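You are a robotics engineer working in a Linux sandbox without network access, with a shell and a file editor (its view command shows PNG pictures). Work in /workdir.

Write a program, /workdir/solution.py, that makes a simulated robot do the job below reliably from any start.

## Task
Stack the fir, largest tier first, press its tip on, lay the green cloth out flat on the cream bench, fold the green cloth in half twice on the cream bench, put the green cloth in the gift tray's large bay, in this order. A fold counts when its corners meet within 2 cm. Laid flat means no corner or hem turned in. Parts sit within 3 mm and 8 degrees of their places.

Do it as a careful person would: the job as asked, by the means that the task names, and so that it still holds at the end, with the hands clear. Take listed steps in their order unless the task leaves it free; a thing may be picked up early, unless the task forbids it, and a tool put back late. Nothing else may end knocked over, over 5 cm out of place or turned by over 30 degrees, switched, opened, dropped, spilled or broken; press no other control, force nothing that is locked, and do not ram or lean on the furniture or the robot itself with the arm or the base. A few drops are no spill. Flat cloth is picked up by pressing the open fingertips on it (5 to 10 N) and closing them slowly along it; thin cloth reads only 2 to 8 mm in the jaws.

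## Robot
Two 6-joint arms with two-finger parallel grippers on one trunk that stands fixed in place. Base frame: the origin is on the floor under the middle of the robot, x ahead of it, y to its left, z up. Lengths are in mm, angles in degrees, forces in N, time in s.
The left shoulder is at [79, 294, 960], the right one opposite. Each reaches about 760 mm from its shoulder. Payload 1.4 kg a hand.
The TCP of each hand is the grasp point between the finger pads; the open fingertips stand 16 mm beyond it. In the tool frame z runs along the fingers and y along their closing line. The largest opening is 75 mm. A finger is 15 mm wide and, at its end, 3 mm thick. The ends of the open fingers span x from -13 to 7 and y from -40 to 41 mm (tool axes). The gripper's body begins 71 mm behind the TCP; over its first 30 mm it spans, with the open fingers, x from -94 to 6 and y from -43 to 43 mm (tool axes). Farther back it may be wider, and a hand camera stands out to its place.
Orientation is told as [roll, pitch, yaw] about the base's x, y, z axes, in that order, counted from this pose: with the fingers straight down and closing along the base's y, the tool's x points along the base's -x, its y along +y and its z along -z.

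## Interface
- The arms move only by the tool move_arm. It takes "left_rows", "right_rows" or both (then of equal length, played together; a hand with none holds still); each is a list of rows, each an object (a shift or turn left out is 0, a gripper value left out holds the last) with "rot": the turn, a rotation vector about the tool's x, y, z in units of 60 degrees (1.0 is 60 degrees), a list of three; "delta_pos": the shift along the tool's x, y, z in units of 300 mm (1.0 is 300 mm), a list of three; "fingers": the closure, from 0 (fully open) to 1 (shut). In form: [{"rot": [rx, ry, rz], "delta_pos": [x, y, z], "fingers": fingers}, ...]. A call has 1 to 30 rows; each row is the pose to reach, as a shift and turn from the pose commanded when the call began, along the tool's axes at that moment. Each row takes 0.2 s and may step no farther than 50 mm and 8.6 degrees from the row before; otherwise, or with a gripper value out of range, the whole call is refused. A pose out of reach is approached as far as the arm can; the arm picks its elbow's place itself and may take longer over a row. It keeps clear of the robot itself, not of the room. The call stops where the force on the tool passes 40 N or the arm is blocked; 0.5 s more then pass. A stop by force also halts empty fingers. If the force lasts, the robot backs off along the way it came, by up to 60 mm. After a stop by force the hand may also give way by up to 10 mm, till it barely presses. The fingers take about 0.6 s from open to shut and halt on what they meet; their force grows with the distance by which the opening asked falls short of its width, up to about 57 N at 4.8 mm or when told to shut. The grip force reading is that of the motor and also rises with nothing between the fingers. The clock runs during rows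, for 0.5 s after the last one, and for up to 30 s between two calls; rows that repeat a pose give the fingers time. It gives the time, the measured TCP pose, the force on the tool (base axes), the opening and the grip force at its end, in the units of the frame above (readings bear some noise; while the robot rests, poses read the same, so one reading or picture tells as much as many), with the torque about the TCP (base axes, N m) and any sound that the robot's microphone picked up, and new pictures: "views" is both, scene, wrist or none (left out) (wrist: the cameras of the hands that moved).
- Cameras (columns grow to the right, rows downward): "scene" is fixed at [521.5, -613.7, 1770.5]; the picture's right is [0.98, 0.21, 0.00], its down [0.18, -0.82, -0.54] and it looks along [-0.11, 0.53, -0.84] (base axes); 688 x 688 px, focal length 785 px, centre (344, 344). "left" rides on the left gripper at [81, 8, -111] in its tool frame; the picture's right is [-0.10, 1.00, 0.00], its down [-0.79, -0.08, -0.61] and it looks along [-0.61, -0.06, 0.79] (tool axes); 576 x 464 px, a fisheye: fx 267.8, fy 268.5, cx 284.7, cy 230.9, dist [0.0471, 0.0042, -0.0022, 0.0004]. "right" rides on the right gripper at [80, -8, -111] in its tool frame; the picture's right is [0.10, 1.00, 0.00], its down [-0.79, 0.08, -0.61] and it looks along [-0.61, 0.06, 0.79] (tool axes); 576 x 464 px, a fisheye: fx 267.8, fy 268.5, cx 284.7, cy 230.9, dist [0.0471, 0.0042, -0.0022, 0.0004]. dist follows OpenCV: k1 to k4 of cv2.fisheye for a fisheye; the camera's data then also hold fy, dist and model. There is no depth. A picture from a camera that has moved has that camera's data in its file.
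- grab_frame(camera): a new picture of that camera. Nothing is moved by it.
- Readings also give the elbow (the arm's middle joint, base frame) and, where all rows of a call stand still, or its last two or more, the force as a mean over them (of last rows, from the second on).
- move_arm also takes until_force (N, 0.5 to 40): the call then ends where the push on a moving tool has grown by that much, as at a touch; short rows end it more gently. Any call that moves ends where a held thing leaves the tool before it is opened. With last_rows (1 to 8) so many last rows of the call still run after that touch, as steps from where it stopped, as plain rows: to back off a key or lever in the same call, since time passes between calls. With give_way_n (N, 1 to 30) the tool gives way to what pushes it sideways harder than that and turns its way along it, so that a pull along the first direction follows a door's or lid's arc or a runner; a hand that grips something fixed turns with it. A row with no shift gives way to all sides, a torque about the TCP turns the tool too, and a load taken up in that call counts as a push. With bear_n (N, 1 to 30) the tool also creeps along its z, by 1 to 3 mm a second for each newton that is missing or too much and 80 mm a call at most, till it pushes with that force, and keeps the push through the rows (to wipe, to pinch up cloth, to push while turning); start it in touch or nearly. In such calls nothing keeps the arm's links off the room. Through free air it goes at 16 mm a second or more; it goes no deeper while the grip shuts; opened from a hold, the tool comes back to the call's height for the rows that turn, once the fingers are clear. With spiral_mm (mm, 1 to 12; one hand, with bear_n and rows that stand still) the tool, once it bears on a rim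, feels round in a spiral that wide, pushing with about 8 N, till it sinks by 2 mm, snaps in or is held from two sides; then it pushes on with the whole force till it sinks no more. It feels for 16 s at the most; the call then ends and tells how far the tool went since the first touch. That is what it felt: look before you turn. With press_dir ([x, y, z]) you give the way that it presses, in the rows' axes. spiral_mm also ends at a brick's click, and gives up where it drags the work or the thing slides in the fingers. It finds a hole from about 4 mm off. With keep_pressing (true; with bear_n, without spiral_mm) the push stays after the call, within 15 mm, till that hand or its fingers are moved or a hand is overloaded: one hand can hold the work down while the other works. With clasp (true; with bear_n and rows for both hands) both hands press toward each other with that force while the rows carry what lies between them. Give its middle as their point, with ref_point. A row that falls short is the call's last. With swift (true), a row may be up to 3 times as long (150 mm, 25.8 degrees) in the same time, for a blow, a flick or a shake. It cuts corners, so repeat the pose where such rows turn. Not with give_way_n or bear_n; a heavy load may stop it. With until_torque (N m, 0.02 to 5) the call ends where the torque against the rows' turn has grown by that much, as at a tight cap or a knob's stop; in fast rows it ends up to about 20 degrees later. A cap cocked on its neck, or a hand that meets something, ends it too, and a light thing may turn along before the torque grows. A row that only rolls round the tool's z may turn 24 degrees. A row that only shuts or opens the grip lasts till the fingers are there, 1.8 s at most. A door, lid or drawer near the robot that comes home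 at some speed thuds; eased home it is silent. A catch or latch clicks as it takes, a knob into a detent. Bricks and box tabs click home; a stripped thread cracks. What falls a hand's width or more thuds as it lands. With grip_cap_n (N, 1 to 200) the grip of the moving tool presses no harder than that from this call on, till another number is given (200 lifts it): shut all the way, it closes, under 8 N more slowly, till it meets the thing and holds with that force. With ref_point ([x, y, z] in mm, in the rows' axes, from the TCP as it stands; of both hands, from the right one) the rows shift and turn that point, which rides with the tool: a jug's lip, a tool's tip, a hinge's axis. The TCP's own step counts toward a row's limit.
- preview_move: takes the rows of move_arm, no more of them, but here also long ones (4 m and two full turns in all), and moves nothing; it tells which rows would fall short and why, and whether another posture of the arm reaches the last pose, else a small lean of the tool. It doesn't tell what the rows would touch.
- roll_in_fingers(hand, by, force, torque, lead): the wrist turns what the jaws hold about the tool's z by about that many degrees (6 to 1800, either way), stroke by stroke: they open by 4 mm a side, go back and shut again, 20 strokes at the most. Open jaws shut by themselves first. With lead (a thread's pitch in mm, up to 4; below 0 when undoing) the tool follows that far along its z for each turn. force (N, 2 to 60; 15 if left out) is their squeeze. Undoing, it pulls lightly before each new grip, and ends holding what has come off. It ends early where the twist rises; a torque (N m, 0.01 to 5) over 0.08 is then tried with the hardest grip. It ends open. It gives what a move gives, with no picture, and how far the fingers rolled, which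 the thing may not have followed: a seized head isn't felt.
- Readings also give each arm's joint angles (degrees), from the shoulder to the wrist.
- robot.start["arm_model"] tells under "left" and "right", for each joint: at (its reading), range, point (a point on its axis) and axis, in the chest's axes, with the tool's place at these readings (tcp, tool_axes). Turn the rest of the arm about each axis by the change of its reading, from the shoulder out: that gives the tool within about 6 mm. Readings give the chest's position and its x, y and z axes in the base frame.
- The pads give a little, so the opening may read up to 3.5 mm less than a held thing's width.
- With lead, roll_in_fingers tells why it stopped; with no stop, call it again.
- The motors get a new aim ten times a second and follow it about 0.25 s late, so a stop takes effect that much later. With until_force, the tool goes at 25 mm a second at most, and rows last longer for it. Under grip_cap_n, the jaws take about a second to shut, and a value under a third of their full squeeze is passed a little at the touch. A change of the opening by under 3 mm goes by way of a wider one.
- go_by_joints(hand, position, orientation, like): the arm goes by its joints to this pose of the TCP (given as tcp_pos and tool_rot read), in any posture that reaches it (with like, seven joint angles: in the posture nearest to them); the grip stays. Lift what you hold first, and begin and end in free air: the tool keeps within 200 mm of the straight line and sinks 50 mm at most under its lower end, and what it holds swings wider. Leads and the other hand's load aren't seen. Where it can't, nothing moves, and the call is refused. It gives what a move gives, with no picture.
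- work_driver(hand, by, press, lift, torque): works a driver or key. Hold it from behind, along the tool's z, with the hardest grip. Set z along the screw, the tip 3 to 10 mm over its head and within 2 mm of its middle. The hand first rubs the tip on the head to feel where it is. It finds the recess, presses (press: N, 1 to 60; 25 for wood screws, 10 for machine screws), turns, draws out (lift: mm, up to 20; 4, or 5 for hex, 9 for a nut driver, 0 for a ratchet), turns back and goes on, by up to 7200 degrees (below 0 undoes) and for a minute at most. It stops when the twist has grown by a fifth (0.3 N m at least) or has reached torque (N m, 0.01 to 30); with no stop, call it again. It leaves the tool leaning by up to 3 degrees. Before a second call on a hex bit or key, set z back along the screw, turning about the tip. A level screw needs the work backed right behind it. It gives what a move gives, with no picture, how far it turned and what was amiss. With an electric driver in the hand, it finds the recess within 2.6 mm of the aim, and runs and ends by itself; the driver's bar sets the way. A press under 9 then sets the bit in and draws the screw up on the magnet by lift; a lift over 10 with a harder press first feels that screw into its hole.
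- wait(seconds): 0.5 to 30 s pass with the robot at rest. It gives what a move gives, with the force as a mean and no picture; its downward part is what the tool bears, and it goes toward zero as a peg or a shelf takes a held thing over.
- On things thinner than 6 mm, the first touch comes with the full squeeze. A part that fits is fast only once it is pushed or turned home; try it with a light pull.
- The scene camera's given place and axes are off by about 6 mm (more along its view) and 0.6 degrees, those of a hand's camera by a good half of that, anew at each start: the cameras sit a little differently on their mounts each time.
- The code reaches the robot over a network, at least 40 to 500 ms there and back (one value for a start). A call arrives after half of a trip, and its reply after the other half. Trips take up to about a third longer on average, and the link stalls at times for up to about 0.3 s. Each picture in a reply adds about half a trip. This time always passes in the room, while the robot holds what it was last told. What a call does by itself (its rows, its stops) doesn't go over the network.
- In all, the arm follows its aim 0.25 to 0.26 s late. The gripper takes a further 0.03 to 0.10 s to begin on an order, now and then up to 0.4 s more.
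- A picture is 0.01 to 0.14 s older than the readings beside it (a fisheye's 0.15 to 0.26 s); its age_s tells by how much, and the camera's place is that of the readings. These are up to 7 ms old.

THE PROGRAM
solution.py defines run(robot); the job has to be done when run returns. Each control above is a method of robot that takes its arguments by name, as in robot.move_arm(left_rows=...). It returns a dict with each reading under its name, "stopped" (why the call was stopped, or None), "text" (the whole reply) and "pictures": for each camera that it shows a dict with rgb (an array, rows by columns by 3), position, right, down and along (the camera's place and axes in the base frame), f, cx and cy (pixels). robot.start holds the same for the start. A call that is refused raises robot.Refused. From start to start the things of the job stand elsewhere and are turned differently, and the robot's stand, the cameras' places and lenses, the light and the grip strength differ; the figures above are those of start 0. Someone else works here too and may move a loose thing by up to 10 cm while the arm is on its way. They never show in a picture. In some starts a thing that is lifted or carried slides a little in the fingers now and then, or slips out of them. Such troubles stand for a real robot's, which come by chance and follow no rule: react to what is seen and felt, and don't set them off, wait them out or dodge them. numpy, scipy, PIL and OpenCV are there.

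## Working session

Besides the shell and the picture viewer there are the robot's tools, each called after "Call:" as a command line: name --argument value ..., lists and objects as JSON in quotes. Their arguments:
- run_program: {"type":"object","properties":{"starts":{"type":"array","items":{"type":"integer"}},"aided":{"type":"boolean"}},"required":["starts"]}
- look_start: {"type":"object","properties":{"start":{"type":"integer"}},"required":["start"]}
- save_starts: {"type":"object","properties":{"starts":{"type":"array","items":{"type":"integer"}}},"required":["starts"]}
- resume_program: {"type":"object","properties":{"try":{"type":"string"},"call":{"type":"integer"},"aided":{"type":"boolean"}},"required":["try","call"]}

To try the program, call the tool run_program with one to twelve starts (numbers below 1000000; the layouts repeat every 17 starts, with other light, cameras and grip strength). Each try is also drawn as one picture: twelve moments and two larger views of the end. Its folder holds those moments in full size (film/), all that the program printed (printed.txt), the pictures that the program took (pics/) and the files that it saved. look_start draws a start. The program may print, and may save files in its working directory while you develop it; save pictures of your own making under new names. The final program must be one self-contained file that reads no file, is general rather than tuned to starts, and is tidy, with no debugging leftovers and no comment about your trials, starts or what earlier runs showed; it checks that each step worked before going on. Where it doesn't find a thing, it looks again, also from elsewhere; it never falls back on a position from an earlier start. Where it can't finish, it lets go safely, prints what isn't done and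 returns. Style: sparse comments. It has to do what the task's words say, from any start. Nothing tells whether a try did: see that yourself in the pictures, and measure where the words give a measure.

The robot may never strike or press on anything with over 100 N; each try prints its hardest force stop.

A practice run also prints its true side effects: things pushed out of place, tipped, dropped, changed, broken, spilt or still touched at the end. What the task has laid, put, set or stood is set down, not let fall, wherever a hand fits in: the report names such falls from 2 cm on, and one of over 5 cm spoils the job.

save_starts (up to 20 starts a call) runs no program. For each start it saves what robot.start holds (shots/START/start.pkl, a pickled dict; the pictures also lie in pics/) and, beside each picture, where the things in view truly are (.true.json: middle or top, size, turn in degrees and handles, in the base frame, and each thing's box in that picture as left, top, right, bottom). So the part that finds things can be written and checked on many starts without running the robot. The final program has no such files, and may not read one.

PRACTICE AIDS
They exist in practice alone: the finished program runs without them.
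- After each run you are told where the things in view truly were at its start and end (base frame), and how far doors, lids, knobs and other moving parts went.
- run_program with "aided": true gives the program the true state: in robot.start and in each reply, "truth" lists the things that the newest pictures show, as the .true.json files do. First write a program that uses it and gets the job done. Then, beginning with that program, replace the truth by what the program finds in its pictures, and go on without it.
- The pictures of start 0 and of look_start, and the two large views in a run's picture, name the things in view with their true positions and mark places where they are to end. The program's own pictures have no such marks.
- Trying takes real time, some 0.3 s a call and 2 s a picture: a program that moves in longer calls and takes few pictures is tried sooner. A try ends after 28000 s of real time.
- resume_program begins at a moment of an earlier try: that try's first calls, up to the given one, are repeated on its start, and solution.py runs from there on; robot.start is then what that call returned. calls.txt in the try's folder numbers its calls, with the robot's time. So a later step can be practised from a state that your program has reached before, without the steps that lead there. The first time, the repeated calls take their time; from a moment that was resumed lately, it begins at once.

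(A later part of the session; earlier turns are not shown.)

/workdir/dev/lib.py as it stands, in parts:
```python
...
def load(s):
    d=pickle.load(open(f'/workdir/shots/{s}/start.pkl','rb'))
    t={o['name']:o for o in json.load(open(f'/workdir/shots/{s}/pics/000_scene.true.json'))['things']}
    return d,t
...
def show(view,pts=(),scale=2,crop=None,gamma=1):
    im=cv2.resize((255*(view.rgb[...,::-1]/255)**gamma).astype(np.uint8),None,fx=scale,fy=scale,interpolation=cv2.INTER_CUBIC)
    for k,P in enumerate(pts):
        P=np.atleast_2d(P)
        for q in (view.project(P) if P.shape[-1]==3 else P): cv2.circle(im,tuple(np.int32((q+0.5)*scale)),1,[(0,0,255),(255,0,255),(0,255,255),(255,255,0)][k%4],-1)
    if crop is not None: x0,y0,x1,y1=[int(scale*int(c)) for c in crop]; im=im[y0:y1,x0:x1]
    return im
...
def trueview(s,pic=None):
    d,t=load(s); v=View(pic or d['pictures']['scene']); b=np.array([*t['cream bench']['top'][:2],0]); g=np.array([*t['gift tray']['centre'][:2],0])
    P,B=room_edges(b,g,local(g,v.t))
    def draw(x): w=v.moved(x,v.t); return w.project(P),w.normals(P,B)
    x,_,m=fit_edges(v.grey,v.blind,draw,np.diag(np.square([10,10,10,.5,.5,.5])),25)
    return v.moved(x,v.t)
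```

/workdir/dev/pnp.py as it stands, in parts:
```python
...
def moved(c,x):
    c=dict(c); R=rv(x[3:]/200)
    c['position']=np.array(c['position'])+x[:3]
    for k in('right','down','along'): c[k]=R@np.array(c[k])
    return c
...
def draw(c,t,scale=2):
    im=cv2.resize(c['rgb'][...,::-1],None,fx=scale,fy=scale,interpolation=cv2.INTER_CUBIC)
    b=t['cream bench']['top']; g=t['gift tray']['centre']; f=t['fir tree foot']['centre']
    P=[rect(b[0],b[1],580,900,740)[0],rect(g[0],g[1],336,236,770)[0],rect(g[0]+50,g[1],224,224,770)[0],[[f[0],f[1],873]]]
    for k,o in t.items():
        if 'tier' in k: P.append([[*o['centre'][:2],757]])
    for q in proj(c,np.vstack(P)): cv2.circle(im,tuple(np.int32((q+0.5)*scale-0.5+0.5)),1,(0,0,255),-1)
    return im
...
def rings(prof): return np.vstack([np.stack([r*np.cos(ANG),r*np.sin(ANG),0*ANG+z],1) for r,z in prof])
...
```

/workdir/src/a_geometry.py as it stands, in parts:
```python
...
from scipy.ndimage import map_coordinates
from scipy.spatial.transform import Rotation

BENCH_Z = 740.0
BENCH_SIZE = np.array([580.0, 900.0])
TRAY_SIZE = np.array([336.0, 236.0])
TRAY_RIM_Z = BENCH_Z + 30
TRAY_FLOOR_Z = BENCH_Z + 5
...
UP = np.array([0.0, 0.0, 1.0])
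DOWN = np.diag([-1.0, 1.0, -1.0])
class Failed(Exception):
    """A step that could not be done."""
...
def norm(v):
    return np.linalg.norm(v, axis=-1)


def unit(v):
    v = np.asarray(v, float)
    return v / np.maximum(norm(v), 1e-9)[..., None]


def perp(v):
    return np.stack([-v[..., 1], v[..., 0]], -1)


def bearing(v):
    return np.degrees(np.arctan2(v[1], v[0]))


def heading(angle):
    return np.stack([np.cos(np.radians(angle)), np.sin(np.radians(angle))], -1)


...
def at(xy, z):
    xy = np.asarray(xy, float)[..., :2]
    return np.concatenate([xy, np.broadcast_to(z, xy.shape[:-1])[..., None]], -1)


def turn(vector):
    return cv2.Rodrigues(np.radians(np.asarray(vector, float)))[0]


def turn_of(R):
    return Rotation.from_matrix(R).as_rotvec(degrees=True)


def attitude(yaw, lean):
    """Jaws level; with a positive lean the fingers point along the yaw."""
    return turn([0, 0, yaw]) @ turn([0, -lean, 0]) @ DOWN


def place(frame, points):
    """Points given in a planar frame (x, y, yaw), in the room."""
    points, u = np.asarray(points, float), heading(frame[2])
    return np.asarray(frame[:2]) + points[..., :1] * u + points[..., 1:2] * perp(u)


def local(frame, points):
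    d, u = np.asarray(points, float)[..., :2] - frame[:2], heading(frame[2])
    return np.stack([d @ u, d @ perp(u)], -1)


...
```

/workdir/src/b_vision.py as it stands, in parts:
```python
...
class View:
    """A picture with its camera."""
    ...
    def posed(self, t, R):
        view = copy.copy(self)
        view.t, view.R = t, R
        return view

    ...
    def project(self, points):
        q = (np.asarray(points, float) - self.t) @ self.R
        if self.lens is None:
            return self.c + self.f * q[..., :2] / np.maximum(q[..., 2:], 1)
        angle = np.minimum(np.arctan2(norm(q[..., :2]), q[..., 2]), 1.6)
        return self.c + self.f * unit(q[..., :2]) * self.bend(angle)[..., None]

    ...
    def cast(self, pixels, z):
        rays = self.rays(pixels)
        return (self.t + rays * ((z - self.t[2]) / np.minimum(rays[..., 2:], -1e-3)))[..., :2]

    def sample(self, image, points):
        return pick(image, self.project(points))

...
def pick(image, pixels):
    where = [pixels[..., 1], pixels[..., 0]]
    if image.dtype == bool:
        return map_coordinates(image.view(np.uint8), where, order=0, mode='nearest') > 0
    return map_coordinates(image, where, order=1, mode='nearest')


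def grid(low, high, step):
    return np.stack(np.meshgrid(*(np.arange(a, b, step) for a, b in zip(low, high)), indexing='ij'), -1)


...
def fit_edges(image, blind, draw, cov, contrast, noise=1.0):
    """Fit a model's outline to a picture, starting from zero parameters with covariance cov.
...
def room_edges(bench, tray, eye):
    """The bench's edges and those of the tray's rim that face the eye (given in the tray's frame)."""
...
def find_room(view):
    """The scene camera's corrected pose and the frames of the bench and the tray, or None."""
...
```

View /workdir/dev/a.jpg

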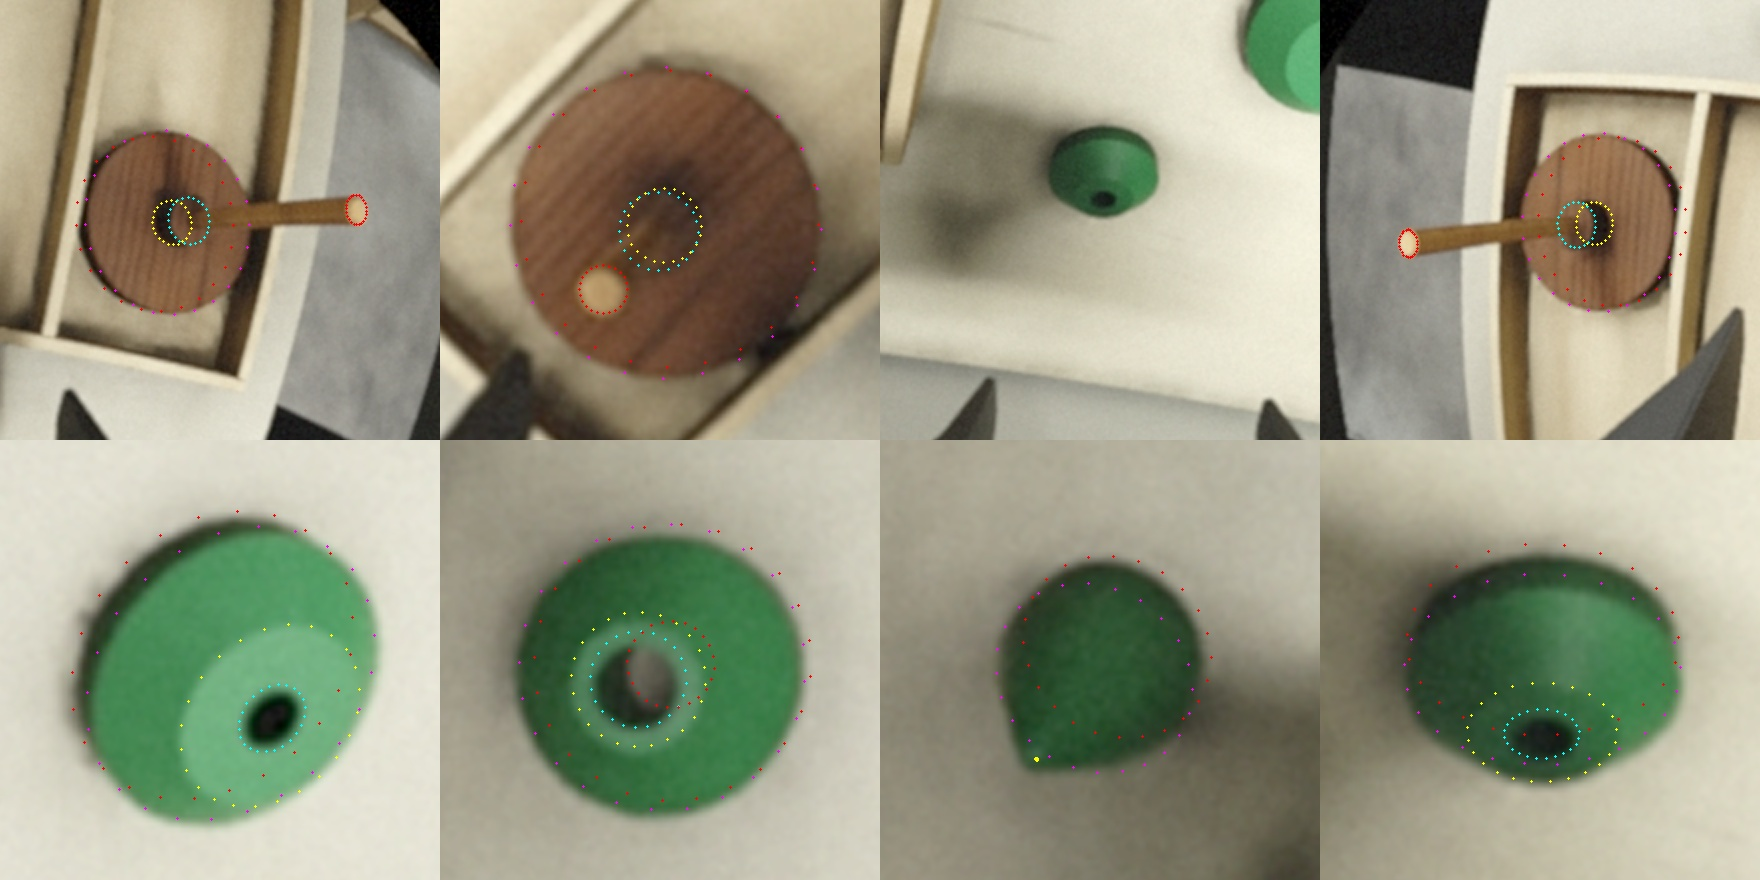

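```bash
cd /workdir
cat > src/c_arm.py <<'EOF'
# -------------------------------------------------------------------- arms

SHOULDER = {'left': np.array([60.0, 300.0, 960.0]), 'right': np.array([60.0, -300.0, 960.0])}
UPPER_ARM, FOREARM, ELBOW_KINK, WRIST_LINK = 264.0, 252.2, 13.76, 74.0
JOINT_RANGE = np.array([[-140, 140], [-60, 112], [27, 165], [-85, 85], [8, 172], [-114, 114]], float)
TCP = np.array([0.0, 0.0, -16.0])
WRIST = np.array([-44.0, 0.0, -182.4])
PLATFORM = (np.array([-20.0, 0.0, 0.0]), np.array([360.0, 860.0]), 793.0, 853.0)


def solve_arm(side, p, R):
    """Joint angles for a pose; out of reach shows as an elbow below its range."""
    w = p + R @ WRIST - SHOULDER[side]
    M = turn([0, 0, -bearing(w)]) @ R
    pitch = bearing([M[2, 2], M[0, 2]]) % 360
    span = np.array([w[2], norm(w[:2]) - 20]) - WRIST_LINK * heading(pitch)
    c = (span @ span - UPPER_ARM ** 2 - FOREARM ** 2) / (2 * UPPER_ARM * FOREARM)
    bend = np.degrees(np.arccos(np.clip(c, -1, 1)))
    lift = bearing(span) - bearing([UPPER_ARM, 0] + FOREARM * heading(bend))
    N = turn([0, 180 - pitch, 0]) @ M @ DOWN
    return np.array([bearing(w), lift, bend + ELBOW_KINK - 100 * max(c - 1, 0),
                     pitch - lift - bend - ELBOW_KINK, 90 + bearing([N[2, 2], N[1, 2]]), bearing(N[0])])


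def pose_arm(side, q):
    """A point on each joint's axis, the axes, and the hand's pose."""
    plane = turn([0, 0, q[0]])
    shoulder = SHOULDER[side] + 20 * plane[:, 0]
    elbow = shoulder + plane @ turn([0, q[1], 0]) @ UP * UPPER_ARM
    wrist = elbow + plane @ turn([0, q[1] + q[2] - ELBOW_KINK, 0]) @ UP * FOREARM
    link = plane @ turn([0, q[1] + q[2] + q[3] - 180, 0])
    centre = wrist - WRIST_LINK * link[:, 2]
    R = link @ turn([90 - q[4], 0, 0]) @ turn([0, 0, -q[5]]) @ DOWN
    points = np.array([SHOULDER[side], shoulder, elbow, wrist, centre, centre])
    axes = np.array([UP, plane[:, 1], plane[:, 1], plane[:, 1], link[:, 0], R[:, 2]])
    return points, axes, (centre - R @ WRIST, R)


def slack(side, p, R):
    q = solve_arm(side, p, R)
    return min((q - JOINT_RANGE[:, 0]).min(), (JOINT_RANGE[:, 1] - q).min())


def hand_balls(p, R, gap):
    """The gripper and its camera as spheres (x, y, z, radius)."""
    finger = np.array([[3, 2, -2, 2], [-3, 2, -2, 2], [3, 3, -15, 3], [-13, 3, -16, 3], [3, 5, -30, 5],
                       [-25, 4, -33, 4], [0, 9, -52, 9], [-40, 4, -46, 4], [-60, 4, -55, 4],
                       [-76, 4, -60, 4], [-90, 4, -64, 4], [-3, 14, -80, 14], [-30, 14, -80, 14]], float)
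    finger[:, 1] += gap / 2
    body = [[x, y, -102, 20] for x in (-12, -44, -76) for y in (-25, 25)]
    body += [[-44, 0, -135, 38], [-44, 0, -182, 36], [25, 0, -140, 10], [55, 0, -135, 12], [88, 0, -135, 22]]
    balls = np.vstack([finger, finger * [1, -1, 1, 1], body])
    return np.column_stack([p + balls[:, :3] @ R.T, balls[:, 3]])


def link_balls(side, p, R):
    """The arm as spheres: first its mount and upper arm (eight), then forearm and wrist."""
    (mount, shoulder, elbow, wrist, centre, _), axes, _ = pose_arm(side, solve_arm(side, p, R))
    kink = np.cross(unit(wrist - elbow), axes[2]) * 45
    points = [mount - 70 * UP, *np.linspace(shoulder, elbow, 7), *np.linspace(elbow + kink, wrist, 7),
              centre + 55 * axes[4]]
    return np.column_stack([points, np.full(len(points), 44.0)])


def arm_balls(side, p, R, gap):
    return np.vstack([hand_balls(p, R, gap), link_balls(side, p, R)])


def ball_gap(a, b):
    return (norm(a[:, None, :3] - b[:, :3]) - a[:, None, 3] - b[:, 3]).min()


def block_gap(balls, block):
    frame, size, low, high = block
    d = np.column_stack([np.abs(local(frame, balls)) - size / 2,
                         np.abs(balls[:, 2] - (low + high) / 2) - (high - low) / 2])
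    return (norm(np.maximum(d, 0)) + np.minimum(d.max(1), 0) - balls[:, 3]).min()


def pillar_gap(balls, centre, radius, top):
    d = np.column_stack([norm(balls[:, :2] - centre) - radius, balls[:, 2] - top])
    return (norm(np.maximum(d, 0)) + np.minimum(d.max(1), 0) - balls[:, 3]).min()


def screened(eye, points, balls):
    """Which points the spheres hide from the eye."""
    d, rays = balls[:, :3] - eye, unit(points - eye)
    depth = rays @ d.T
    return ((depth > 0) & ((d * d).sum(1) - depth ** 2 < (balls[:, 3] + 12) ** 2)).any(-1)


class Hand:
    """One arm: its readings, its last aim, and what the pictures told of its true pose."""

    # Spread of six joint zeros, two tilts and three shifts of the mount.
    FIXED = np.square([1.5, 1.5, 1.5, 2.5, 2.5, 4.5, 1.0, 1.3, 10, 10, 6])
    POSTURAL = np.square([0.3, 0.4, 0.4, 0.7, 0.7, 0.5, 0, 0, 1.5, 1.5, 1.5])
    PLAY = np.square([0.04, 0.04, 0.04, 0.15, 0.15, 0.15, 0, 0, 0.2, 0.2, 0.2])
    POSTURE_SCALE = np.array([25, 25, 30, 35, 25, 60])

    def __init__(self, side, reply):
        self.side = side
        self.read(reply)
        self.aim = self.reading
        self.gap = self.width
        self.fixes, self.fix_weights = [], None
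        self.mount_errors = []
        self.load = 0.0

    def read(self, reply):
        R = Rotation.from_euler('xyz', reply[self.side + '_tool_rot'], degrees=True).as_matrix() @ DOWN
        self.reading = np.array(reply[self.side + '_tcp_pos']) - R @ TCP, R
        self.width = reply[self.side + '_grip_width']
        self.force = np.array(reply.get(self.side + '_mean force', reply[self.side + '_wrist_force']))

    def posture(self, p, R):
        """The joint angles, and how each source of error moves the hand."""
        q = solve_arm(self.side, p, R)
        points, axes, _ = pose_arm(self.side, q)
        points, axes = np.vstack([points, points[0], points[0]]), np.vstack([axes, np.eye(3)[:2]])
        return q, np.vstack([np.hstack([np.radians(np.cross(axes, p - points)), axes]), np.eye(6)[:3]]).T

    def kernel(self, a, b):
        near = np.exp(-0.5 * norm((a[0] - b[0]) / self.POSTURE_SCALE) ** 2)
        return (a[1] * (self.FIXED + near * self.POSTURAL)) @ b[1].T

    def error(self, p, R):
        """Mean and covariance of the twist from a read pose to the true one (a Gaussian process)."""
        here = self.posture(p, R)
        cov = self.kernel(here, here) + (here[1] * self.PLAY) @ here[1].T
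        if not self.fixes:
            return np.zeros(6), cov
        cross = np.hstack([self.kernel(here, fix) for fix in self.fixes])
        gain = cross @ self.fix_weights
        return gain @ np.concatenate([fix[2] for fix in self.fixes]), cov - gain @ cross.T

    def learn(self, twist, cov):
        q, J = self.posture(*self.reading)
        self.fixes = self.fixes[-59:] + [(q, J, twist, cov + (J * self.PLAY) @ J.T)]
        K = np.block([[self.kernel(a, b) + (a[3] if a is b else 0) for b in self.fixes] for a in self.fixes])
        self.fix_weights = np.linalg.inv(K)

    def truly(self, p, R):
        twist = self.error(p, R)[0]
        return p + twist[:3], turn(twist[3:]) @ R

    def as_read(self, p, R):
        read = p, R
        for _ in range(3):
            twist = self.error(*read)[0]
            read = p - twist[:3], turn(-twist[3:]) @ R
        return read

    def reaches(self, p, R):
        return slack(self.side, *self.as_read(p, R)) > 0

    @property
    def pose(self):
        return self.truly(*self.reading)

    @property
    def balls(self):
        return arm_balls(self.side, *self.pose, self.width)

    def eye(self, picture):
        """The hand's picture, its camera placed as the fingertips in it show."""
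        view, (p, R) = View(picture), self.reading
        if self.width > 74:
            tips = np.array([[5.2, -40, 0], [5.2, 40, 0]]) @ R.T + p
            seen = [find_fingertip(view, pixel) for pixel in view.project(tips)]
            self.mount_errors += [(tip - view.t - view.rays(pixel) * norm(tip - view.t)) @ R
                                  for tip, pixel in zip(tips, seen) if pixel is not None]
        if self.mount_errors:
            view.t = view.t + R @ np.median(self.mount_errors, 0)
        half = self.width / 2
        shape = np.array([[10, half + 7, 3], [14, half + 24, -62], [14, 52, -90], [5, 45, -130], [0, 35, -190]])
        mask = np.zeros(view.blind.shape, np.uint8)
        cv2.fillPoly(mask, [np.int32(view.project(np.vstack([shape, shape[::-1] * [1, -1, 1]]) @ R.T + p))], 1)
        view.gripper = mask > 0
        return view


def find_fingertip(view, pixel):
    """The apex of the dark finger near a pixel, if it stands against a plain bright ground."""
    u, v = np.int32(pixel) - 16
    patch = cv2.resize(view.rgb[v:v + 32, u:u + 32].max(2), None, fx=4, fy=4)
    ground = np.percentile(patch[:16], 5)
    _, labels = cv2.connectedComponents(np.uint8(patch < (ground + patch.min()) / 2))
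    if ground < 70 or not labels[-1].any():
        return None
    rows, columns = np.nonzero(labels == np.bincount(labels[-1][labels[-1] > 0]).argmax())
    if np.ptp(columns[rows <= rows.min() + 16]) > 44:
        return None
    return np.array([columns[rows <= rows.min() + 4].mean(), rows.min()]) / 4 - 0.375 + [u, v]


EOF
cat > src/d_cell.py <<'EOF'
# ------------------------------------------------------- moving and looking

class Cell:
    """The robot and what it knows of the bench."""

    def __init__(self, robot):
        self.robot = robot
        self.left, self.right = Hand('left', robot.start), Hand('right', robot.start)
        self.hands = self.left, self.right
        self.camera = View(robot.start['pictures']['scene'])
        self.bench = self.tray = self.post = None
        self.parts = {}

    def other(self, hand):
        return self.right if hand is self.left else self.left

    def drive(self, tracks, **options):
        """Play rows of (position, rotation, gap), given as read. Tells whether they ran to the end."""
        count = max(len(track) for track in tracks.values())
        views = options.pop('views', None)
        for first in range(0, count, 30):
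            rows = {}
            for hand, track in tracks.items():
                p0, R0 = hand.aim
                track = (track + track[-1:] * count)[first:min(first + 30, count)]
                rows[hand.side + '_rows'] = [
                    {'delta_pos': (R0.T @ (p + R @ TCP - p0 - R0 @ TCP) / 300).tolist(),
                     'rot': (turn_of(R0.T @ R) / 60).tolist(),
                     'fingers': float(np.clip(1 - gap / 75, 0, 1))} for p, R, gap in track]
                hand.aim, hand.gap = track[-1][:2], track[-1][2]
            if views and first + 30 >= count:
                options['views'] = views
            self.reply = self.robot.move_arm(**rows, **options)
            cut = bool(self.reply['stopped']) or 'out of reach' in self.reply['text']
            for hand in self.hands:
                hand.read(self.reply)
                if hand in tracks and (cut or 'bear_n' in options):
                    hand.aim = hand.reading
            for hand in tracks: trace(self, hand, count, options)  #dev
            if cut:
                return False
        return True

    def follow(self, ways, step=30.0, swing=7.0, rest=0, **options):
        """Move hands together through true poses (position, rotation[, gap]) on straight lines."""
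        knots = {}
        for hand, way in ways.items():
            knots[hand] = [(*hand.aim, hand.gap)]
            for p, R, *gap in way:
                knots[hand].append((*hand.as_read(p, R), gap[0] if gap else knots[hand][-1][2]))
        tracks = {hand: [] for hand in ways}
        for legs in zip(*(zip(k, k[1:]) for k in knots.values())):
            rows = max(max(norm(b[0] - a[0]) / step, norm(turn_of(a[1].T @ b[1])) / swing) for a, b in legs)
            for track, (a, b) in zip(tracks.values(), legs):
                for t in np.linspace(0, 1, max(1, int(np.ceil(rows - 0.1))) + 1)[1:]:
                    track.append((a[0] + t * (b[0] - a[0]), a[1] @ turn(t * turn_of(a[1].T @ b[1])),
                                  a[2] + t * (b[2] - a[2])))
        return self.drive({hand: track + track[-1:] * rest for hand, track in tracks.items()}, **options)

    def glide(self, hand, *pose, **options):
        return self.follow({hand: [pose]}, **options)

    def grip(self, hand, gap, **options):
        return self.drive({hand: [(*hand.aim, gap)] * 2}, **options)

    def clearance(self, hand, p, R, gap, without=None, alone=False):
        """The room that an arm has at a pose, the bench's top aside."""
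        links, balls = link_balls(hand.side, p, R), hand_balls(p, R, gap)
        if hand.load:
            balls = np.vstack([balls, [[*at(p[:2] + hand.load * heading(a), p[2]), 2] for a in range(0, 360, 45)]])
        gaps = [block_gap(balls, PLATFORM) - 5, ball_gap(balls, links[:8])]
        balls = np.vstack([balls, links[4:]])
        if not alone:
            gaps.append(ball_gap(balls, arm_balls(self.other(hand).side, *self.other(hand).reading, 75)))
        if self.bench is not None:
            gaps.append(BENCH_SIZE[0] / 2 - (local(self.bench, balls)[:, 0] + balls[:, 3]).max())
            gaps.append(block_gap(balls, (self.tray, TRAY_SIZE, BENCH_Z, TRAY_RIM_Z)))
        if self.post is not None:
            gaps += [pillar_gap(balls, self.post, *size) for size in FIR_ENVELOPE]
        gaps += [pillar_gap(balls, centre, part.radius, BENCH_Z + part.height)
                 for part, centre in self.parts.items() if part is not without]
        return min(gaps)

    def route(self, hand, p, R, gap):
        """Read poses on a way by the joints, arching as high as it must."""
        start, goal = solve_arm(hand.side, *hand.aim), solve_arm(hand.side, *hand.as_read(p, R))
        t = np.linspace(0, 1, 61)
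        best = None
        for arch in (0, 6, 12, 20, 30, 42, 56):
            s = np.clip((t - 0.17) / 0.66, 0, 1) if arch else t
            rise = np.clip(np.minimum(t, 1 - t) * 4, 0, 1) * arch
            qs = start + s[:, None] * (goal - start) + rise[:, None] * [0, -1, 0, 1, 0, 0]
            qs[1:-1] = np.clip(qs[1:-1], *(JOINT_RANGE + [-2, 2]).T)
            poses = [pose_arm(hand.side, q)[2] for q in qs]
            room = np.array([min(self.clearance(hand, *pose, max(gap, hand.width)),
                                 (hand_balls(*pose, 75) @ [0, 0, 1, -1]).min() - BENCH_Z - 15) for pose in poses[::2]])
            ramp = np.clip(np.minimum(t, 1 - t)[::2] * 4, 0, 1)
            ends = np.minimum(np.where(t[::2] < 0.5, room[0], room[-1]) - 3, 25)
            lack = min((room - ends - ramp * (25 - ends)).min(), 0)
            if best is None or lack > best[0] + 1:
                best = lack, poses
            if lack == 0:
                break
        if best[0] < 0: say('   route lack', round(best[0], 1))  #dev
        return best[1]

    def travel(self, hand, p, R, gap=None, step=42.0, **options):
        """Go through free air to a true pose."""
        gap = hand.gap if gap is None else gap
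        poses = [hand.aim] + self.route(hand, p, R, gap)[1:]
        cost = np.cumsum([0] + [max(norm(b[0] - a[0]) / step, norm(turn_of(a[1].T @ b[1])) / 8, 1e-6)
                                for a, b in zip(poses, poses[1:])])
        track = []
        for mark in np.interp(np.linspace(0, cost[-1], int(cost[-1]) + 2)[1:], cost, np.arange(len(cost))):
            i = min(int(mark), len(poses) - 2)
            (pa, Ra), (pb, Rb), t = poses[i], poses[i + 1], mark - i
            track.append((pa + t * (pb - pa), Ra @ turn(t * turn_of(Ra.T @ Rb)), gap))
        done = self.drive({hand: track + track[-1:]}, **options)
        # At rest in free air, a lasting difference from the reading is an error in the remembered aim.
        (pa, Ra), (pb, Rb) = hand.aim, hand.reading
        hand.aim = pa + 0.25 * (pb - pa), Ra @ turn(0.25 * turn_of(Ra.T @ Rb))
        return done

    def hide_robot(self, view, hands):
        """Mark what the platform and these arms cover in a view."""
        view = view.posed(view.t, view.R)
        shape = view.blind.shape
        rays = view.rays(grid([1.5, 1.5], shape, 4)[..., ::-1])
        hidden = screened(view.t, view.t + rays, np.vstack([hand.balls for hand in hands]))
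        frame, size, low, high = PLATFORM
        ends = [(at(frame[:2] + k * (size / 2 + 6), z) - view.t) / (rays + 1e-9) for k, z in ((-1, low), (1, high))]
        hidden |= np.maximum(np.minimum(*ends).max(-1), 0) < np.maximum(*ends).min(-1)
        view.blind = view.blind | (cv2.resize(np.uint8(hidden), shape[::-1], interpolation=cv2.INTER_NEAREST) > 0)
        return view

    def picture(self, camera):
        """The picture that came with the last move, else a new one."""
        picture = self.reply['pictures'].pop(camera, None)
        return picture or self.robot.grab_frame(camera=camera)['pictures'][camera]

    def glance(self, hand, learn=True):
        """The hand's view, placed by the edges of bench and tray; view.hand is the hand's true pose."""
        view, (p, R) = hand.eye(self.picture(hand.side)), hand.reading
        twist, cov = hand.error(p, R)
        view.blind = self.hide_robot(view.moved(twist, p), [self.other(hand)]).blind
        points, inward = room_edges(self.bench, self.tray, local(self.tray, view.t))
        blind = view.blind | view.gripper | (cv2.dilate(np.uint8(view.green > 0.15), np.ones((7, 7))) > 0)

        def draw(x):
            trial = view.moved(twist + x, p)
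            return trial.project(points), trial.normals(points, inward)

        x, info, matched = fit_edges(view.grey, blind, draw, cov, 25, noise=1.5)
        shown = (~pick(blind, draw(x)[0])).sum()
        say('   glance', hand.side, matched.sum(), '/', shown, 'twist', twist, 'x', x, 'sd', np.sqrt(np.diag(cov))[:3], np.sqrt(np.diag(np.linalg.inv(np.linalg.inv(cov) + info)))[:3])  #dev
        if matched.sum() < max(15, 0.55 * shown):
            x = np.zeros(6)
        elif learn:
            own = np.linalg.inv(info + 1e-4 * np.eye(6))
            hand.learn(twist + x + own @ np.linalg.solve(cov, x), own)
        view = view.moved(twist + x, p)
        view.hand = p + (twist + x)[:3], turn((twist + x)[3:]) @ R
        return view

    def stand_aside(self, hand, points):
        """Take an arm out of the scene camera's view of some points."""
        def hidden(balls):
            return screened(self.camera.t, points, balls).mean()

        outward, here = np.sign(SHOULDER[hand.side][1]), hand.pose[0]
        options = []
        for swing in (-25, 0, 25, 50, 75):
            for radius in (215, 300):
                p = at(SHOULDER[hand.side][:2] + radius * heading(outward * swing), 985.0)
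                R = attitude(outward * swing, 8)
                options.append((hidden(arm_balls(hand.side, p, R, 75)) + 2e-5 * norm(p - here) - 2e-4 * min(swing, 0), p, R))
        least, p, R = min(options, key=lambda option: option[0])
        if hidden(hand.balls) > least:
            self.travel(hand, p, R)

    def make_way(self, hand):
        """Draw an arm back over its own side."""
        outward = np.sign(SHOULDER[hand.side][1])
        p = hand.pose[0]
        if outward * p[1] < 270 or p[2] < 950:
            self.travel(hand, at(SHOULDER[hand.side][:2] + 215 * heading(outward * 25), 985.0), attitude(outward * 25, 8))

    def overlook(self, points):
        """The scene camera's view, with the arms clear of some points."""
        for hand in self.hands:
            self.stand_aside(hand, points)
        self.reply = {'pictures': {}}
        view = View(self.picture('scene')).posed(self.camera.t, self.camera.R)
        return self.hide_robot(view, self.hands)

    def bench_points(self):
        return at(place(self.bench, grid(-BENCH_SIZE / 2 + 20, BENCH_SIZE / 2, 45).reshape(-1, 2)), BENCH_Z)

    def on_bench(self, points, margin=0.0):
        return (np.abs(local(self.bench, points)) < BENCH_SIZE / 2 - margin).all(-1)

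    def learn_room(self):
        """Find bench and tray, then let both hands find themselves over them."""
        for far in (800, 500, 650):
            room = find_room(self.overlook(at(grid([200, -500], [far, 500], 50).reshape(-1, 2), BENCH_Z)))
            if room:
                break
        else:
            raise Failed('the bench and the tray were not found')
        self.camera, self.bench, self.tray = room
        say('room', self.bench, self.tray)  #dev

    def warm_up(self, hand):
        """First fixes of a hand's true pose, from high above."""
        outward = np.sign(SHOULDER[hand.side][1])
        near = self.bench[0] - BENCH_SIZE[0] / 2
        spots = [(near + 200, 200, 980, 0), (near + 160, 140, 900, -35), (near + 200, 260, 940, 25), (near + 150, 120, 980, -20)]
        for x, y, z, yaw in spots:
            if len(hand.fixes) >= 2:
                return
            self.make_way(self.other(hand))
            self.travel(hand, np.array([x, outward * y, z + 30.0 * (outward < 0)]), attitude(outward * yaw, 14), 75, views='wrist')
            self.glance(hand)
        if not hand.fixes:
            raise Failed(f'the {hand.side} camera does not see the bench')

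    def touch(self, poses, give):
        """Lower hands from just over a surface until they trail their aim by give."""
        self.follow({hand: [(p + 6 * UP, R)] for hand, (p, R) in poses.items()}, step=14, rest=1)
        free = {hand: hand.reading[0][2] - hand.aim[0][2] for hand in poses}
        depth = {hand: give + free[hand] for hand in poses}
        for _ in range(6):
            self.follow({hand: [(p - depth[hand] * UP, R)] for hand, (p, R) in poses.items()}, step=5, rest=1)
            lack = {hand: give + free[hand] - hand.reading[0][2] + hand.aim[0][2] for hand in poses}
            if all(-0.5 * give < value < 0.3 * give for value in lack.values()):
                break
            depth = {hand: depth[hand] + 1.2 * lack[hand] for hand in poses}


EOF
cat > src/e_fir.py <<'EOF'
# ----------------------------------------------------------------- the fir

class Part:
    """A turned piece, as rings of (radius, height)."""

    def __init__(self, name, *rings):
        self.name, self.radius, self.height = name, rings[0][0], rings[-1][1]
        circle = heading(np.arange(0, 360, 5))
        self.points = np.vstack([at(radius * circle, z) for radius, z in rings])

    def outline(self, view, base, R=np.eye(3), swell=0.0):
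        scale = 1 + swell / self.radius
        pixels = view.project(base + (self.points * [scale, scale, 1]) @ R.T)
        normals = heading(np.arange(0, 360, 10))
        return pixels[(pixels @ normals.T).argmax(0)], normals


TIERS = [Part(name + ' tier', (radius, 0.0), (radius, 6.7), (radius - 9, 17.0)) for name, radius in
         (('largest', 29.0), ('large', 25.7), ('middle', 22.5), ('small', 19.2), ('smallest', 16.0))]
TIP = Part('tip', (13.0, 0.0), (13.0, 10.0), (1.0, 31.0))
FOOT = Part('foot', (42.0, 0.0), (42.0, 14.0))
POST_RADIUS = 4.0
POST_TOP_Z = TRAY_FLOOR_Z + 128
FIRST_SEAT_Z = TRAY_FLOOR_Z + 30
FIR_ENVELOPE = ((30, FIRST_SEAT_Z + 30), (23, FIRST_SEAT_Z + 62), (16, FIRST_SEAT_Z + 118))


def fit_part(view, part, centre, spread=3.0):
    """Where a part stands on the bench, how much wider it looks than it is, and how well it fits."""
    def draw(x):
        return part.outline(view, at(centre + x[:2], BENCH_Z), swell=x[2])

    x, _, matched = fit_edges(view.red, view.blind, draw, np.diag([spread ** 2, spread ** 2, 4.0]), 12, noise=0.5)
    return centre + x[:2], x[2], matched.mean()


def green_spots(view):
    """Middle and radius of each small green thing, taken to stand on the bench."""
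    solid = cv2.morphologyEx(np.uint8(view.green > 0.17), cv2.MORPH_CLOSE, np.ones((3, 3)))
    spots = []
    for contour in cv2.findContours(solid, cv2.RETR_EXTERNAL, cv2.CHAIN_APPROX_NONE)[0]:
        points = view.cast(contour[:, 0], BENCH_Z + 4)
        if len(points) < 16 or not 18 < norm(np.ptp(points, axis=0)) < 130:
            continue
        away = unit(points.mean(0) - view.t[:2])
        depth, across = points @ away, points @ perp(away)
        radius = np.ptp(across) / 2
        centre = (depth.min() + radius) * away + (across.min() + radius) * perp(away)
        if not 9 < radius < 36:
            continue
        fits = [(part, *fit_part(view, part, centre)) for part in TIERS + [TIP] if abs(part.radius - radius) < 5]
        if fits:
            part, centre, swell, quality = max(fits, key=lambda fit: fit[3] - 0.1 * abs(fit[2]))
            if quality > 0.6:
                spots.append((centre, part.radius + swell))
    return spots


def find_foot(view, tray):
    """The middle of the dark red disc in the tray, or None."""
    cells = place(tray, grid(-TRAY_SIZE / 2, TRAY_SIZE / 2, 2.0))
    redness = np.float32(view.sample(view.green, at(cells, TRAY_FLOOR_Z + FOOT.height)))
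    redness = np.float32(redness < np.median(redness) - 0.07)
    disc = np.float32(cv2.getStructuringElement(cv2.MORPH_ELLIPSE, (41, 41)))
    cover = cv2.filter2D(redness, -1, disc / disc.sum(), borderType=cv2.BORDER_CONSTANT)
    if cover.max() < 0.3:
        return None
    centre = cells[np.unravel_index(cover.argmax(), cover.shape)]
    x = fit_edges(view.grey, view.blind, lambda x: FOOT.outline(view, at(centre + x, TRAY_FLOOR_Z)), 9 * np.eye(2), 20)[0]
    return centre + x


def find_post_top(view, guess):
    """The middle of the post's pale end in a hand's view, or None."""
    cells = guess + grid([-16, -16], [16, 16], 0.5)
    plan = np.log(view.sample(view.red, at(cells, POST_TOP_Z)) + 10)
    circle = heading(np.arange(0, 360, 15))
    index = grid([0, 0], plan.shape, 1)[..., None, ::-1]
    drop = pick(plan, index + circle * 2 * (POST_RADIUS - 1.2)) - pick(plan, index + circle * 2 * (POST_RADIUS + 1.2))
    score = np.clip(drop, -0.3, 0.3).mean(-1)
    centre = cells[np.unravel_index(score.argmax(), score.shape)]

    def draw(x):
        rim = at(centre + x[:2] + (POST_RADIUS + x[2]) * circle, POST_TOP_Z)
        return view.project(rim), view.normals(rim, -circle)

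    x, _, matched = fit_edges(view.red, view.blind, draw, np.diag([0.5, 0.5, 0.04]), 15, noise=0.5)
    say('   post top', centre + x[:2], 'from', guess, round(score.max(), 2), matched.mean(), round(x[2], 2))  #dev
    return centre + x[:2] if score.max() > 0.15 and matched.mean() > 0.7 else None


class Fir:
    """Stacks the tiers on the post and presses the tip on."""

    # Leaning back, the gripper's body passes beside the post and the camera looks down it.
    THREADING_LEANS = (-21, -17, -25)
    FETCHING_LEANS = (0, 15, 28, 36, 42, 46, 49)

    def __init__(self, cell):
        self.cell = cell
        self.loose = TIERS + [TIP]

    def build(self):
        cell = self.cell
        self.survey(cell.camera)
        cell.warm_up(cell.right)
        seat = FIRST_SEAT_Z
        for part in TIERS + [TIP]:
            for _ in range(8):
                if self.mount(part, seat):
                    break
                self.survey()
            else:
                raise Failed(f'the {part.name} is not on the fir')
            self.loose.remove(part)
            seat += part.height

    def survey(self, view=None):
        cell = self.cell
        view = view or cell.overlook(cell.bench_points())
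        foot = find_foot(view, cell.tray)
        if foot is not None and (cell.post is None or norm(foot - cell.post) > 8):
            cell.post = foot
        cell.parts = {}
        self.note_parts(view)
        say('survey', cell.post, {p.name: c for p, c in cell.parts.items()})  #dev

    def note_parts(self, view, near=None):
        """Tell the loose parts in a view by their size. Returns those seen."""
        cell = self.cell
        spots = [(centre, radius) for centre, radius in green_spots(view)
                 if cell.on_bench(centre, -10) and (near is None or norm(centre - near) < 140)
                 and (cell.post is None or norm(centre - cell.post) > 60)]
        if not spots:
            return []
        misfit = np.array([[abs(part.radius - radius) for _, radius in spots] for part in self.loose])
        seen = {self.loose[i]: spots[j][0] for i, j in zip(*linear_sum_assignment(np.minimum(misfit, 4) ** 2))
                if misfit[i, j] < (3.0 if near is None else 1.6)}
        say('   spots', [(np.round(c, 1).tolist(), round(float(r), 1)) for c, r in spots])  #dev
        cell.parts = {part: centre for part, centre in cell.parts.items()
                      if all(norm(centre - other) > 15 for other in seen.values())} | seen
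        return list(seen)

    @staticmethod
    def hold_pose(centre, z, R):
        """The pose at which the fingertips' lowest corner is level with a part's base, on its diameter."""
        corner = R[:, 0] * -5 * np.sign(R[2, 0])
        return at(centre, z) - corner * [0.5, 0.5, 1], R

    def best_attitude(self, hand, part, centre, leans, heights, prefer=None):
        """The merit and rotation of the roomiest way to hold a part at some heights over a place."""
        cell, best = self.cell, (-np.inf, None)
        radial = bearing(centre - SHOULDER[hand.side][:2])
        for rank, lean in enumerate(leans):
            for twist in range(-110, 111, 10):
                R = attitude(radial + twist, lean)
                poses = [self.hold_pose(centre, z, R) for z in heights]
                spare = min(slack(hand.side, *pose) for pose in poses)
                if spare < -8:
                    continue
                room = min(cell.clearance(hand, *pose, self.opening(part), part, alone=True) for pose in poses)
                merit = min(room, 16) + 0.4 * min(spare, 12) - 1.5 * rank - 0.03 * abs(twist - (prefer or 0))
                if room > 3 and merit > best[0] and all(hand.reaches(*pose) for pose in poses):
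                    best = merit, R
        return best

    @staticmethod
    def opening(part):
        return min(75.0, 2 * part.radius + 20)

    def mount(self, part, seat):
        cell, hand = self.cell, self.cell.right
        if part not in cell.parts or cell.post is None:
            return False
        heights = (BENCH_Z, BENCH_Z + 50)
        R = self.best_attitude(hand, part, cell.parts[part], self.THREADING_LEANS, heights, 50)[1]
        if R is None:
            if not self.fetch(part):
                return False
            R = self.best_attitude(hand, part, cell.parts[part], self.THREADING_LEANS, heights, 50)[1]
        held = R is not None and self.pick_up(hand, part, R)
        return held and self.thread(hand, part, held, seat)

    def fetch(self, part):
        """Bring a part that lies awkwardly to a free place where the right hand can take it."""
        cell = self.cell
        heights = (BENCH_Z, BENCH_Z + 45)
        ways = [(*self.best_attitude(hand, part, cell.parts[part], self.FETCHING_LEANS + self.THREADING_LEANS, heights), hand)
                for hand in cell.hands]
        _, R, hand = max(ways, key=lambda way: way[0] + 3 * (way[2] is cell.right))
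        if R is None:
            raise Failed(f'the {part.name} is out of reach')
        cell.warm_up(hand)
        lean = np.degrees(np.arcsin(-R[2, 0]))
        others = [centre for other, centre in cell.parts.items() if other is not part]
        places = []
        for spot in place(cell.tray, grid([-100, TRAY_SIZE[1] / 2 + 45], [260, TRAY_SIZE[1] / 2 + 200], 20).reshape(-1, 2)):
            room = min([norm(spot - centre) for centre in others] + [110])
            if room > 66 and norm(spot - SHOULDER['right'][:2]) < 545:
                places.append((room - 0.1 * norm(spot - cell.parts[part]), spot))
        for _, spot in sorted(places, key=lambda entry: -entry[0]):
            there = self.best_attitude(hand, part, spot, [lean], heights)[1]
            if there is not None and self.best_attitude(cell.right, part, spot, self.THREADING_LEANS[:1], heights, 50)[0] > 16:
                break
        else:
            raise Failed(f'there is no free place for the {part.name}')
        say('fetch', part.name, hand.side, round(lean), spot)  #dev
        if not self.pick_up(hand, part, R):
            return False
        return self.put_down(hand, part, spot, there)

    def holds(self, hand, part):
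        return -5 < hand.width - 2 * part.radius < 2

    def put_down(self, hand, part, spot, R):
        cell = self.cell
        cell.travel(hand, *self.hold_pose(spot, BENCH_Z + 42, R), step=30)
        kept = self.holds(hand, part)
        if kept:
            cell.touch({hand: self.hold_pose(spot, BENCH_Z, R)}, 2.0)
            cell.grip(hand, self.opening(part))
            cell.glide(hand, *self.hold_pose(spot, BENCH_Z + 45, R), step=20)
            cell.parts[part] = spot
        hand.load = 0.0
        return kept

    def pick_up(self, hand, part, R):
        """Take a part by its rim. Returns its base and axes in the hand's frame, or None."""
        cell = self.cell
        cell.make_way(cell.other(hand))
        planned = cell.parts[part]
        say('pick', part.name, hand.side, planned, Rotation.from_matrix(R @ DOWN).as_euler('xyz', degrees=True))  #dev
        cell.travel(hand, *self.hold_pose(planned, BENCH_Z + 45, R), 75, views='wrist')
        if part not in self.note_parts(cell.glance(hand), planned) or norm(cell.parts[part] - planned) > 12:
            return None
        centre = cell.parts.pop(part)
        cell.glide(hand, *self.hold_pose(centre, BENCH_Z + 36, R), self.opening(part))
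        cell.touch({hand: self.hold_pose(centre, BENCH_Z, R)}, 2.0)
        cell.grip(hand, 2 * part.radius + 3)
        cell.grip(hand, 0)
        p, grasp = hand.pose
        if self.holds(hand, part):
            cell.glide(hand, *self.hold_pose(centre, BENCH_Z + 45, R), step=15)
        if not self.holds(hand, part):
            cell.grip(hand, self.opening(part))
            cell.glide(hand, *self.hold_pose(centre, BENCH_Z + 45, R), step=20)
            return None
        hand.load = part.radius
        return (at(centre, BENCH_Z) - at(p, self.hold_pose(centre, BENCH_Z, R)[0][2])) @ grasp * [1, 0, 1], grasp.T

    def see_held(self, view, part, held):
        """The held part's base in the hand's frame, as the hand's view shows it."""
        (p, R), (base, axes) = view.hand, held

        def draw(x):
            return part.outline(view, p + R @ base + x, R @ axes)

        x, _, matched = fit_edges(-view.green, view.blind, draw, np.diag([4.0, 4.0, 2.0]), 0.1, noise=0.5)
        say('   held', base, x, matched.mean())  #dev
        return base + x @ R, axes

    def thread(self, hand, part, held, seat):
        raise Failed('todo')


EOF
sed -i 's/^from scipy.spatial.transform import Rotation/from scipy.optimize import linear_sum_assignment\nfrom scipy.spatial.transform import Rotation/' src/a_geometry.py
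cat > dev/devtail.py <<'EOF'

import pickle, time, traceback
np.set_printoptions(precision=1, suppress=True, linewidth=250, legacy='1.25')
def say(*a):
    import re
    print(re.sub(r'\[ ', '[', re.sub(r'(?<=\S) +', ' ', ' '.join(map(str, a)))), file=open('say.txt', 'a'))
KNOWN = ('stopped', 'text', 'time_s', 'chest', 'truth', 'pictures', 'left_', 'right_', 'left joints', 'right joints')
def trace(cell, hand, n, options):
    r = cell.reply
    extra = {k: v for k, v in r.items() if not k.startswith(KNOWN)}
    say('  .', len(cell.robot.log) - 1, hand.side[0], 't', r['time_s'], 'n', n, hand.pose[0], 'e', hand.reading[0] - hand.aim[0], 'F', hand.force, 'w', hand.width, r['stopped'] or '', extra or '')
class Spy:
    def __init__(self, robot):
        self.robot, self.start, self.Refused = robot, robot.start, robot.Refused
        self.log = [('start', {}, robot.start)]; self.truth = {}; self.keep(robot.start); self.stash = []
    def keep(self, r):
        for o in r.get('truth') or []: self.truth[o['name']] = o
    def __getattr__(self, name):
        def call(**kw):
            r = getattr(self.robot, name)(**kw)
            self.log.append((name, kw, {**r, 'pictures': dict(r['pictures'])}))
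            if r['pictures']: self.keep(r)
            return r
        return call
def stash(cell, tag, view=None, **kw):
    cell.robot.stash.append(dict(tag=tag, call=len(cell.robot.log) - 1, bench=cell.bench, tray=cell.tray, **({} if view is None else dict(t=view.t, R=view.R, blind=np.packbits(view.blind), hand=getattr(view, 'hand', None))), **kw))
def state(cell):
    return dict(t=cell.camera.t, R=cell.camera.R, bench=cell.bench, tray=cell.tray, post=cell.post, hands={h.side: dict(fixes=list(h.fixes), mount_errors=list(h.mount_errors), aim=h.aim, gap=h.gap) for h in cell.hands})
_run = globals().get('experiment') or run
def run(robot):
    spy = Spy(robot); t0 = time.process_time()
    try:
        _run(spy)
    except Exception:
        say(traceback.format_exc()); print(traceback.format_exc()[-300:])
    finally:
        say('cpu', time.process_time() - t0)
        pickle.dump(spy.log, open('log.pkl', 'wb')); pickle.dump(spy.stash, open('stash.pkl', 'wb'))
EOF
cat > dev/build.sh <<'EOF'
#!/bin/bash
cd /workdir
if [ "$1" = final ]; then cat src/[a-z]_*.py | grep -v '#dev$' > solution.py
else cat src/[a-z]_*.py "$@" dev/devtail.py > solution.py; fi
python3 -m py_compile solution.py && wc -l solution.py; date
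EOF
chmod +x dev/build.sh; cat >> dev/lib.py <<'EOF'
VERB=[0]
def say(*a):
    if VERB[0]: print(*a)
def stash(*a,**k): pass
def trace(*a): pass
EOF
cd dev; cat > t.py <<'EOF'
from lib import *
class Rb: pass
for s in range(17):
    d,t=load(s); rb=Rb(); rb.start=d; cell=Cell(rb); t0=time.time()
    cell.camera,cell.bench,cell.tray=find_room(cell.hide_robot(cell.camera,cell.hands))
    tg=np.array([*t['gift tray']['centre'][:2],0]); W=lambda p: place(cell.tray,local(tg,p))
    fir=Fir(cell); fir.survey(cell.camera)
    tr={p:W(t[p.name.replace(' tier',' fir tier').replace('tip','fir tip')]['centre']) for p in TIERS+[TIP]}
    print(s,'rel',local(cell.bench,cell.tray)-[-75,-295],'post',None if cell.post is None else cell.post-W(t['fir tree foot']['centre']),[round(float(norm(cell.parts[p]-tr[p])),1) if p in cell.parts else None for p in tr],end=' ')
    cell.parts=tr; cell.post=W(t['fir tree foot']['centre']); out=[]
    for p in list(tr):
        m,R=fir.best_attitude(cell.right,p,tr[p],fir.THREADING_LEANS,(740,790),50)
        if R is None:
            ws=[(*fir.best_attitude(h,p,tr[p],fir.FETCHING_LEANS+fir.THREADING_LEANS,(740,785)),h) for h in cell.hands]; m,R,h=max(ws,key=lambda w:w[0])
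            out.append('NONE' if R is None else f'F{h.side[0]}{np.degrees(np.arcsin(-R[2,0])):.0f}')
        else: out.append(f'{m:.0f}')
        cell.parts.pop(p)
    print(*out,round(time.time()-t0))
EOF
python3 t.py
```

```text
0 rel [ 0.3 -0.2] post [-0.2  0.2] [1.0, 1.6, 1.8, 1.6, 1.4, 314.7] 21 19 20 Fr28 20 20 6
1 rel [-0.2  0.1] post [-0.3  0.7] [2.1, 1.9, 1.9, 1.7, 0.9, 0.3] 21 19 20 20 20 21 4
2 rel [0.2 0.3] post [-0.   0.6] [359.4, 2.2, 305.6, 2.5, 198.0, 415.9] 20 Fr46 19 19 18 21 5
3 rel [ 0.5 -0.1] post [-0.2  0.6] [1.8, 1.8, 1.6, 1.2, 336.9, 412.0] 20 19 21 19 Fr36 20 8
4 rel [1.9 0.1] post [18.3  3.1] [1.6, 2.1, None, 2.1, 324.5, 424.9] 20 Fr28 16 17 20 20 7
5 rel [ 1.4 -1.2] post [-1.  -0.5] [3.0, 1.0, 1.8, 1.4, 528.9, 254.8] 21 14 21 21 20 21 5
6 rel [-0.7 -0.3] post [0.2 0. ] [None, None, 1.3, 1.5, 1.8, 0.5] 21 20 21 21 20 19 4
7 rel [ 1.  -0.5] post [-0.3 -1.8] [1.4, 1.3, 2.3, 1.0, 423.0, 254.5] Fr46 Fl28 20 17 19 20 6
8 rel [ 0.7 -0.3] post [-0.1 -3. ] [1.7, 1.6, 1.1, 1.2, 412.1, 335.9] 20 11 17 20 20 20 4
9 rel [-0.4 -0.1] post [0.3 0.4] [0.7, 1.4, 1.4, 1.4, 0.6, 293.8] 21 16 18 15 21 20 4
10 rel [ 2.4 -1.1] post None [2.0, 0.7, 313.1, 0.9, 271.7, 240.8] 19 Fl28 16 20 20 20 5
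11 rel [ 0.  -0.2] post [-0.1  0.4] [1.2, 0.9, 1.6, 251.2, 1.4, 262.1] 21 21 Fr36 16 19 20 4
12 rel [ 1.6 -0.2] post [-1.2 -1.4] [2.3, 1.8, 1.9, 1.6, 292.3, 326.1] 19 17 20 Fr36 19 20 4
13 rel [1.4 0.2] post [0.  0.3] [2.1, 1.5, 2.5, 1.9, 345.5, 469.2] 15 18 21 20 19 21 4
14 rel [-0.3 -0. ] post [0.2 0.6] [1.5, 1.9, 0.9, 1.2, 131.9, 340.7] 20 Fr42 18 21 19 17 3
15 rel [-0.2  0.1] post [-0.4  0.7] [0.9, 361.9, 0.7, 1.5, 1.5, 185.2] 19 Fl42 21 Fl28 19 Fr36 4
16 rel [1.1 0.6] post [-1. -1.] [1.6, 2.4, 327.9, 2.8, 284.1, 552.3] 20 17 20 21 20 20 5
```

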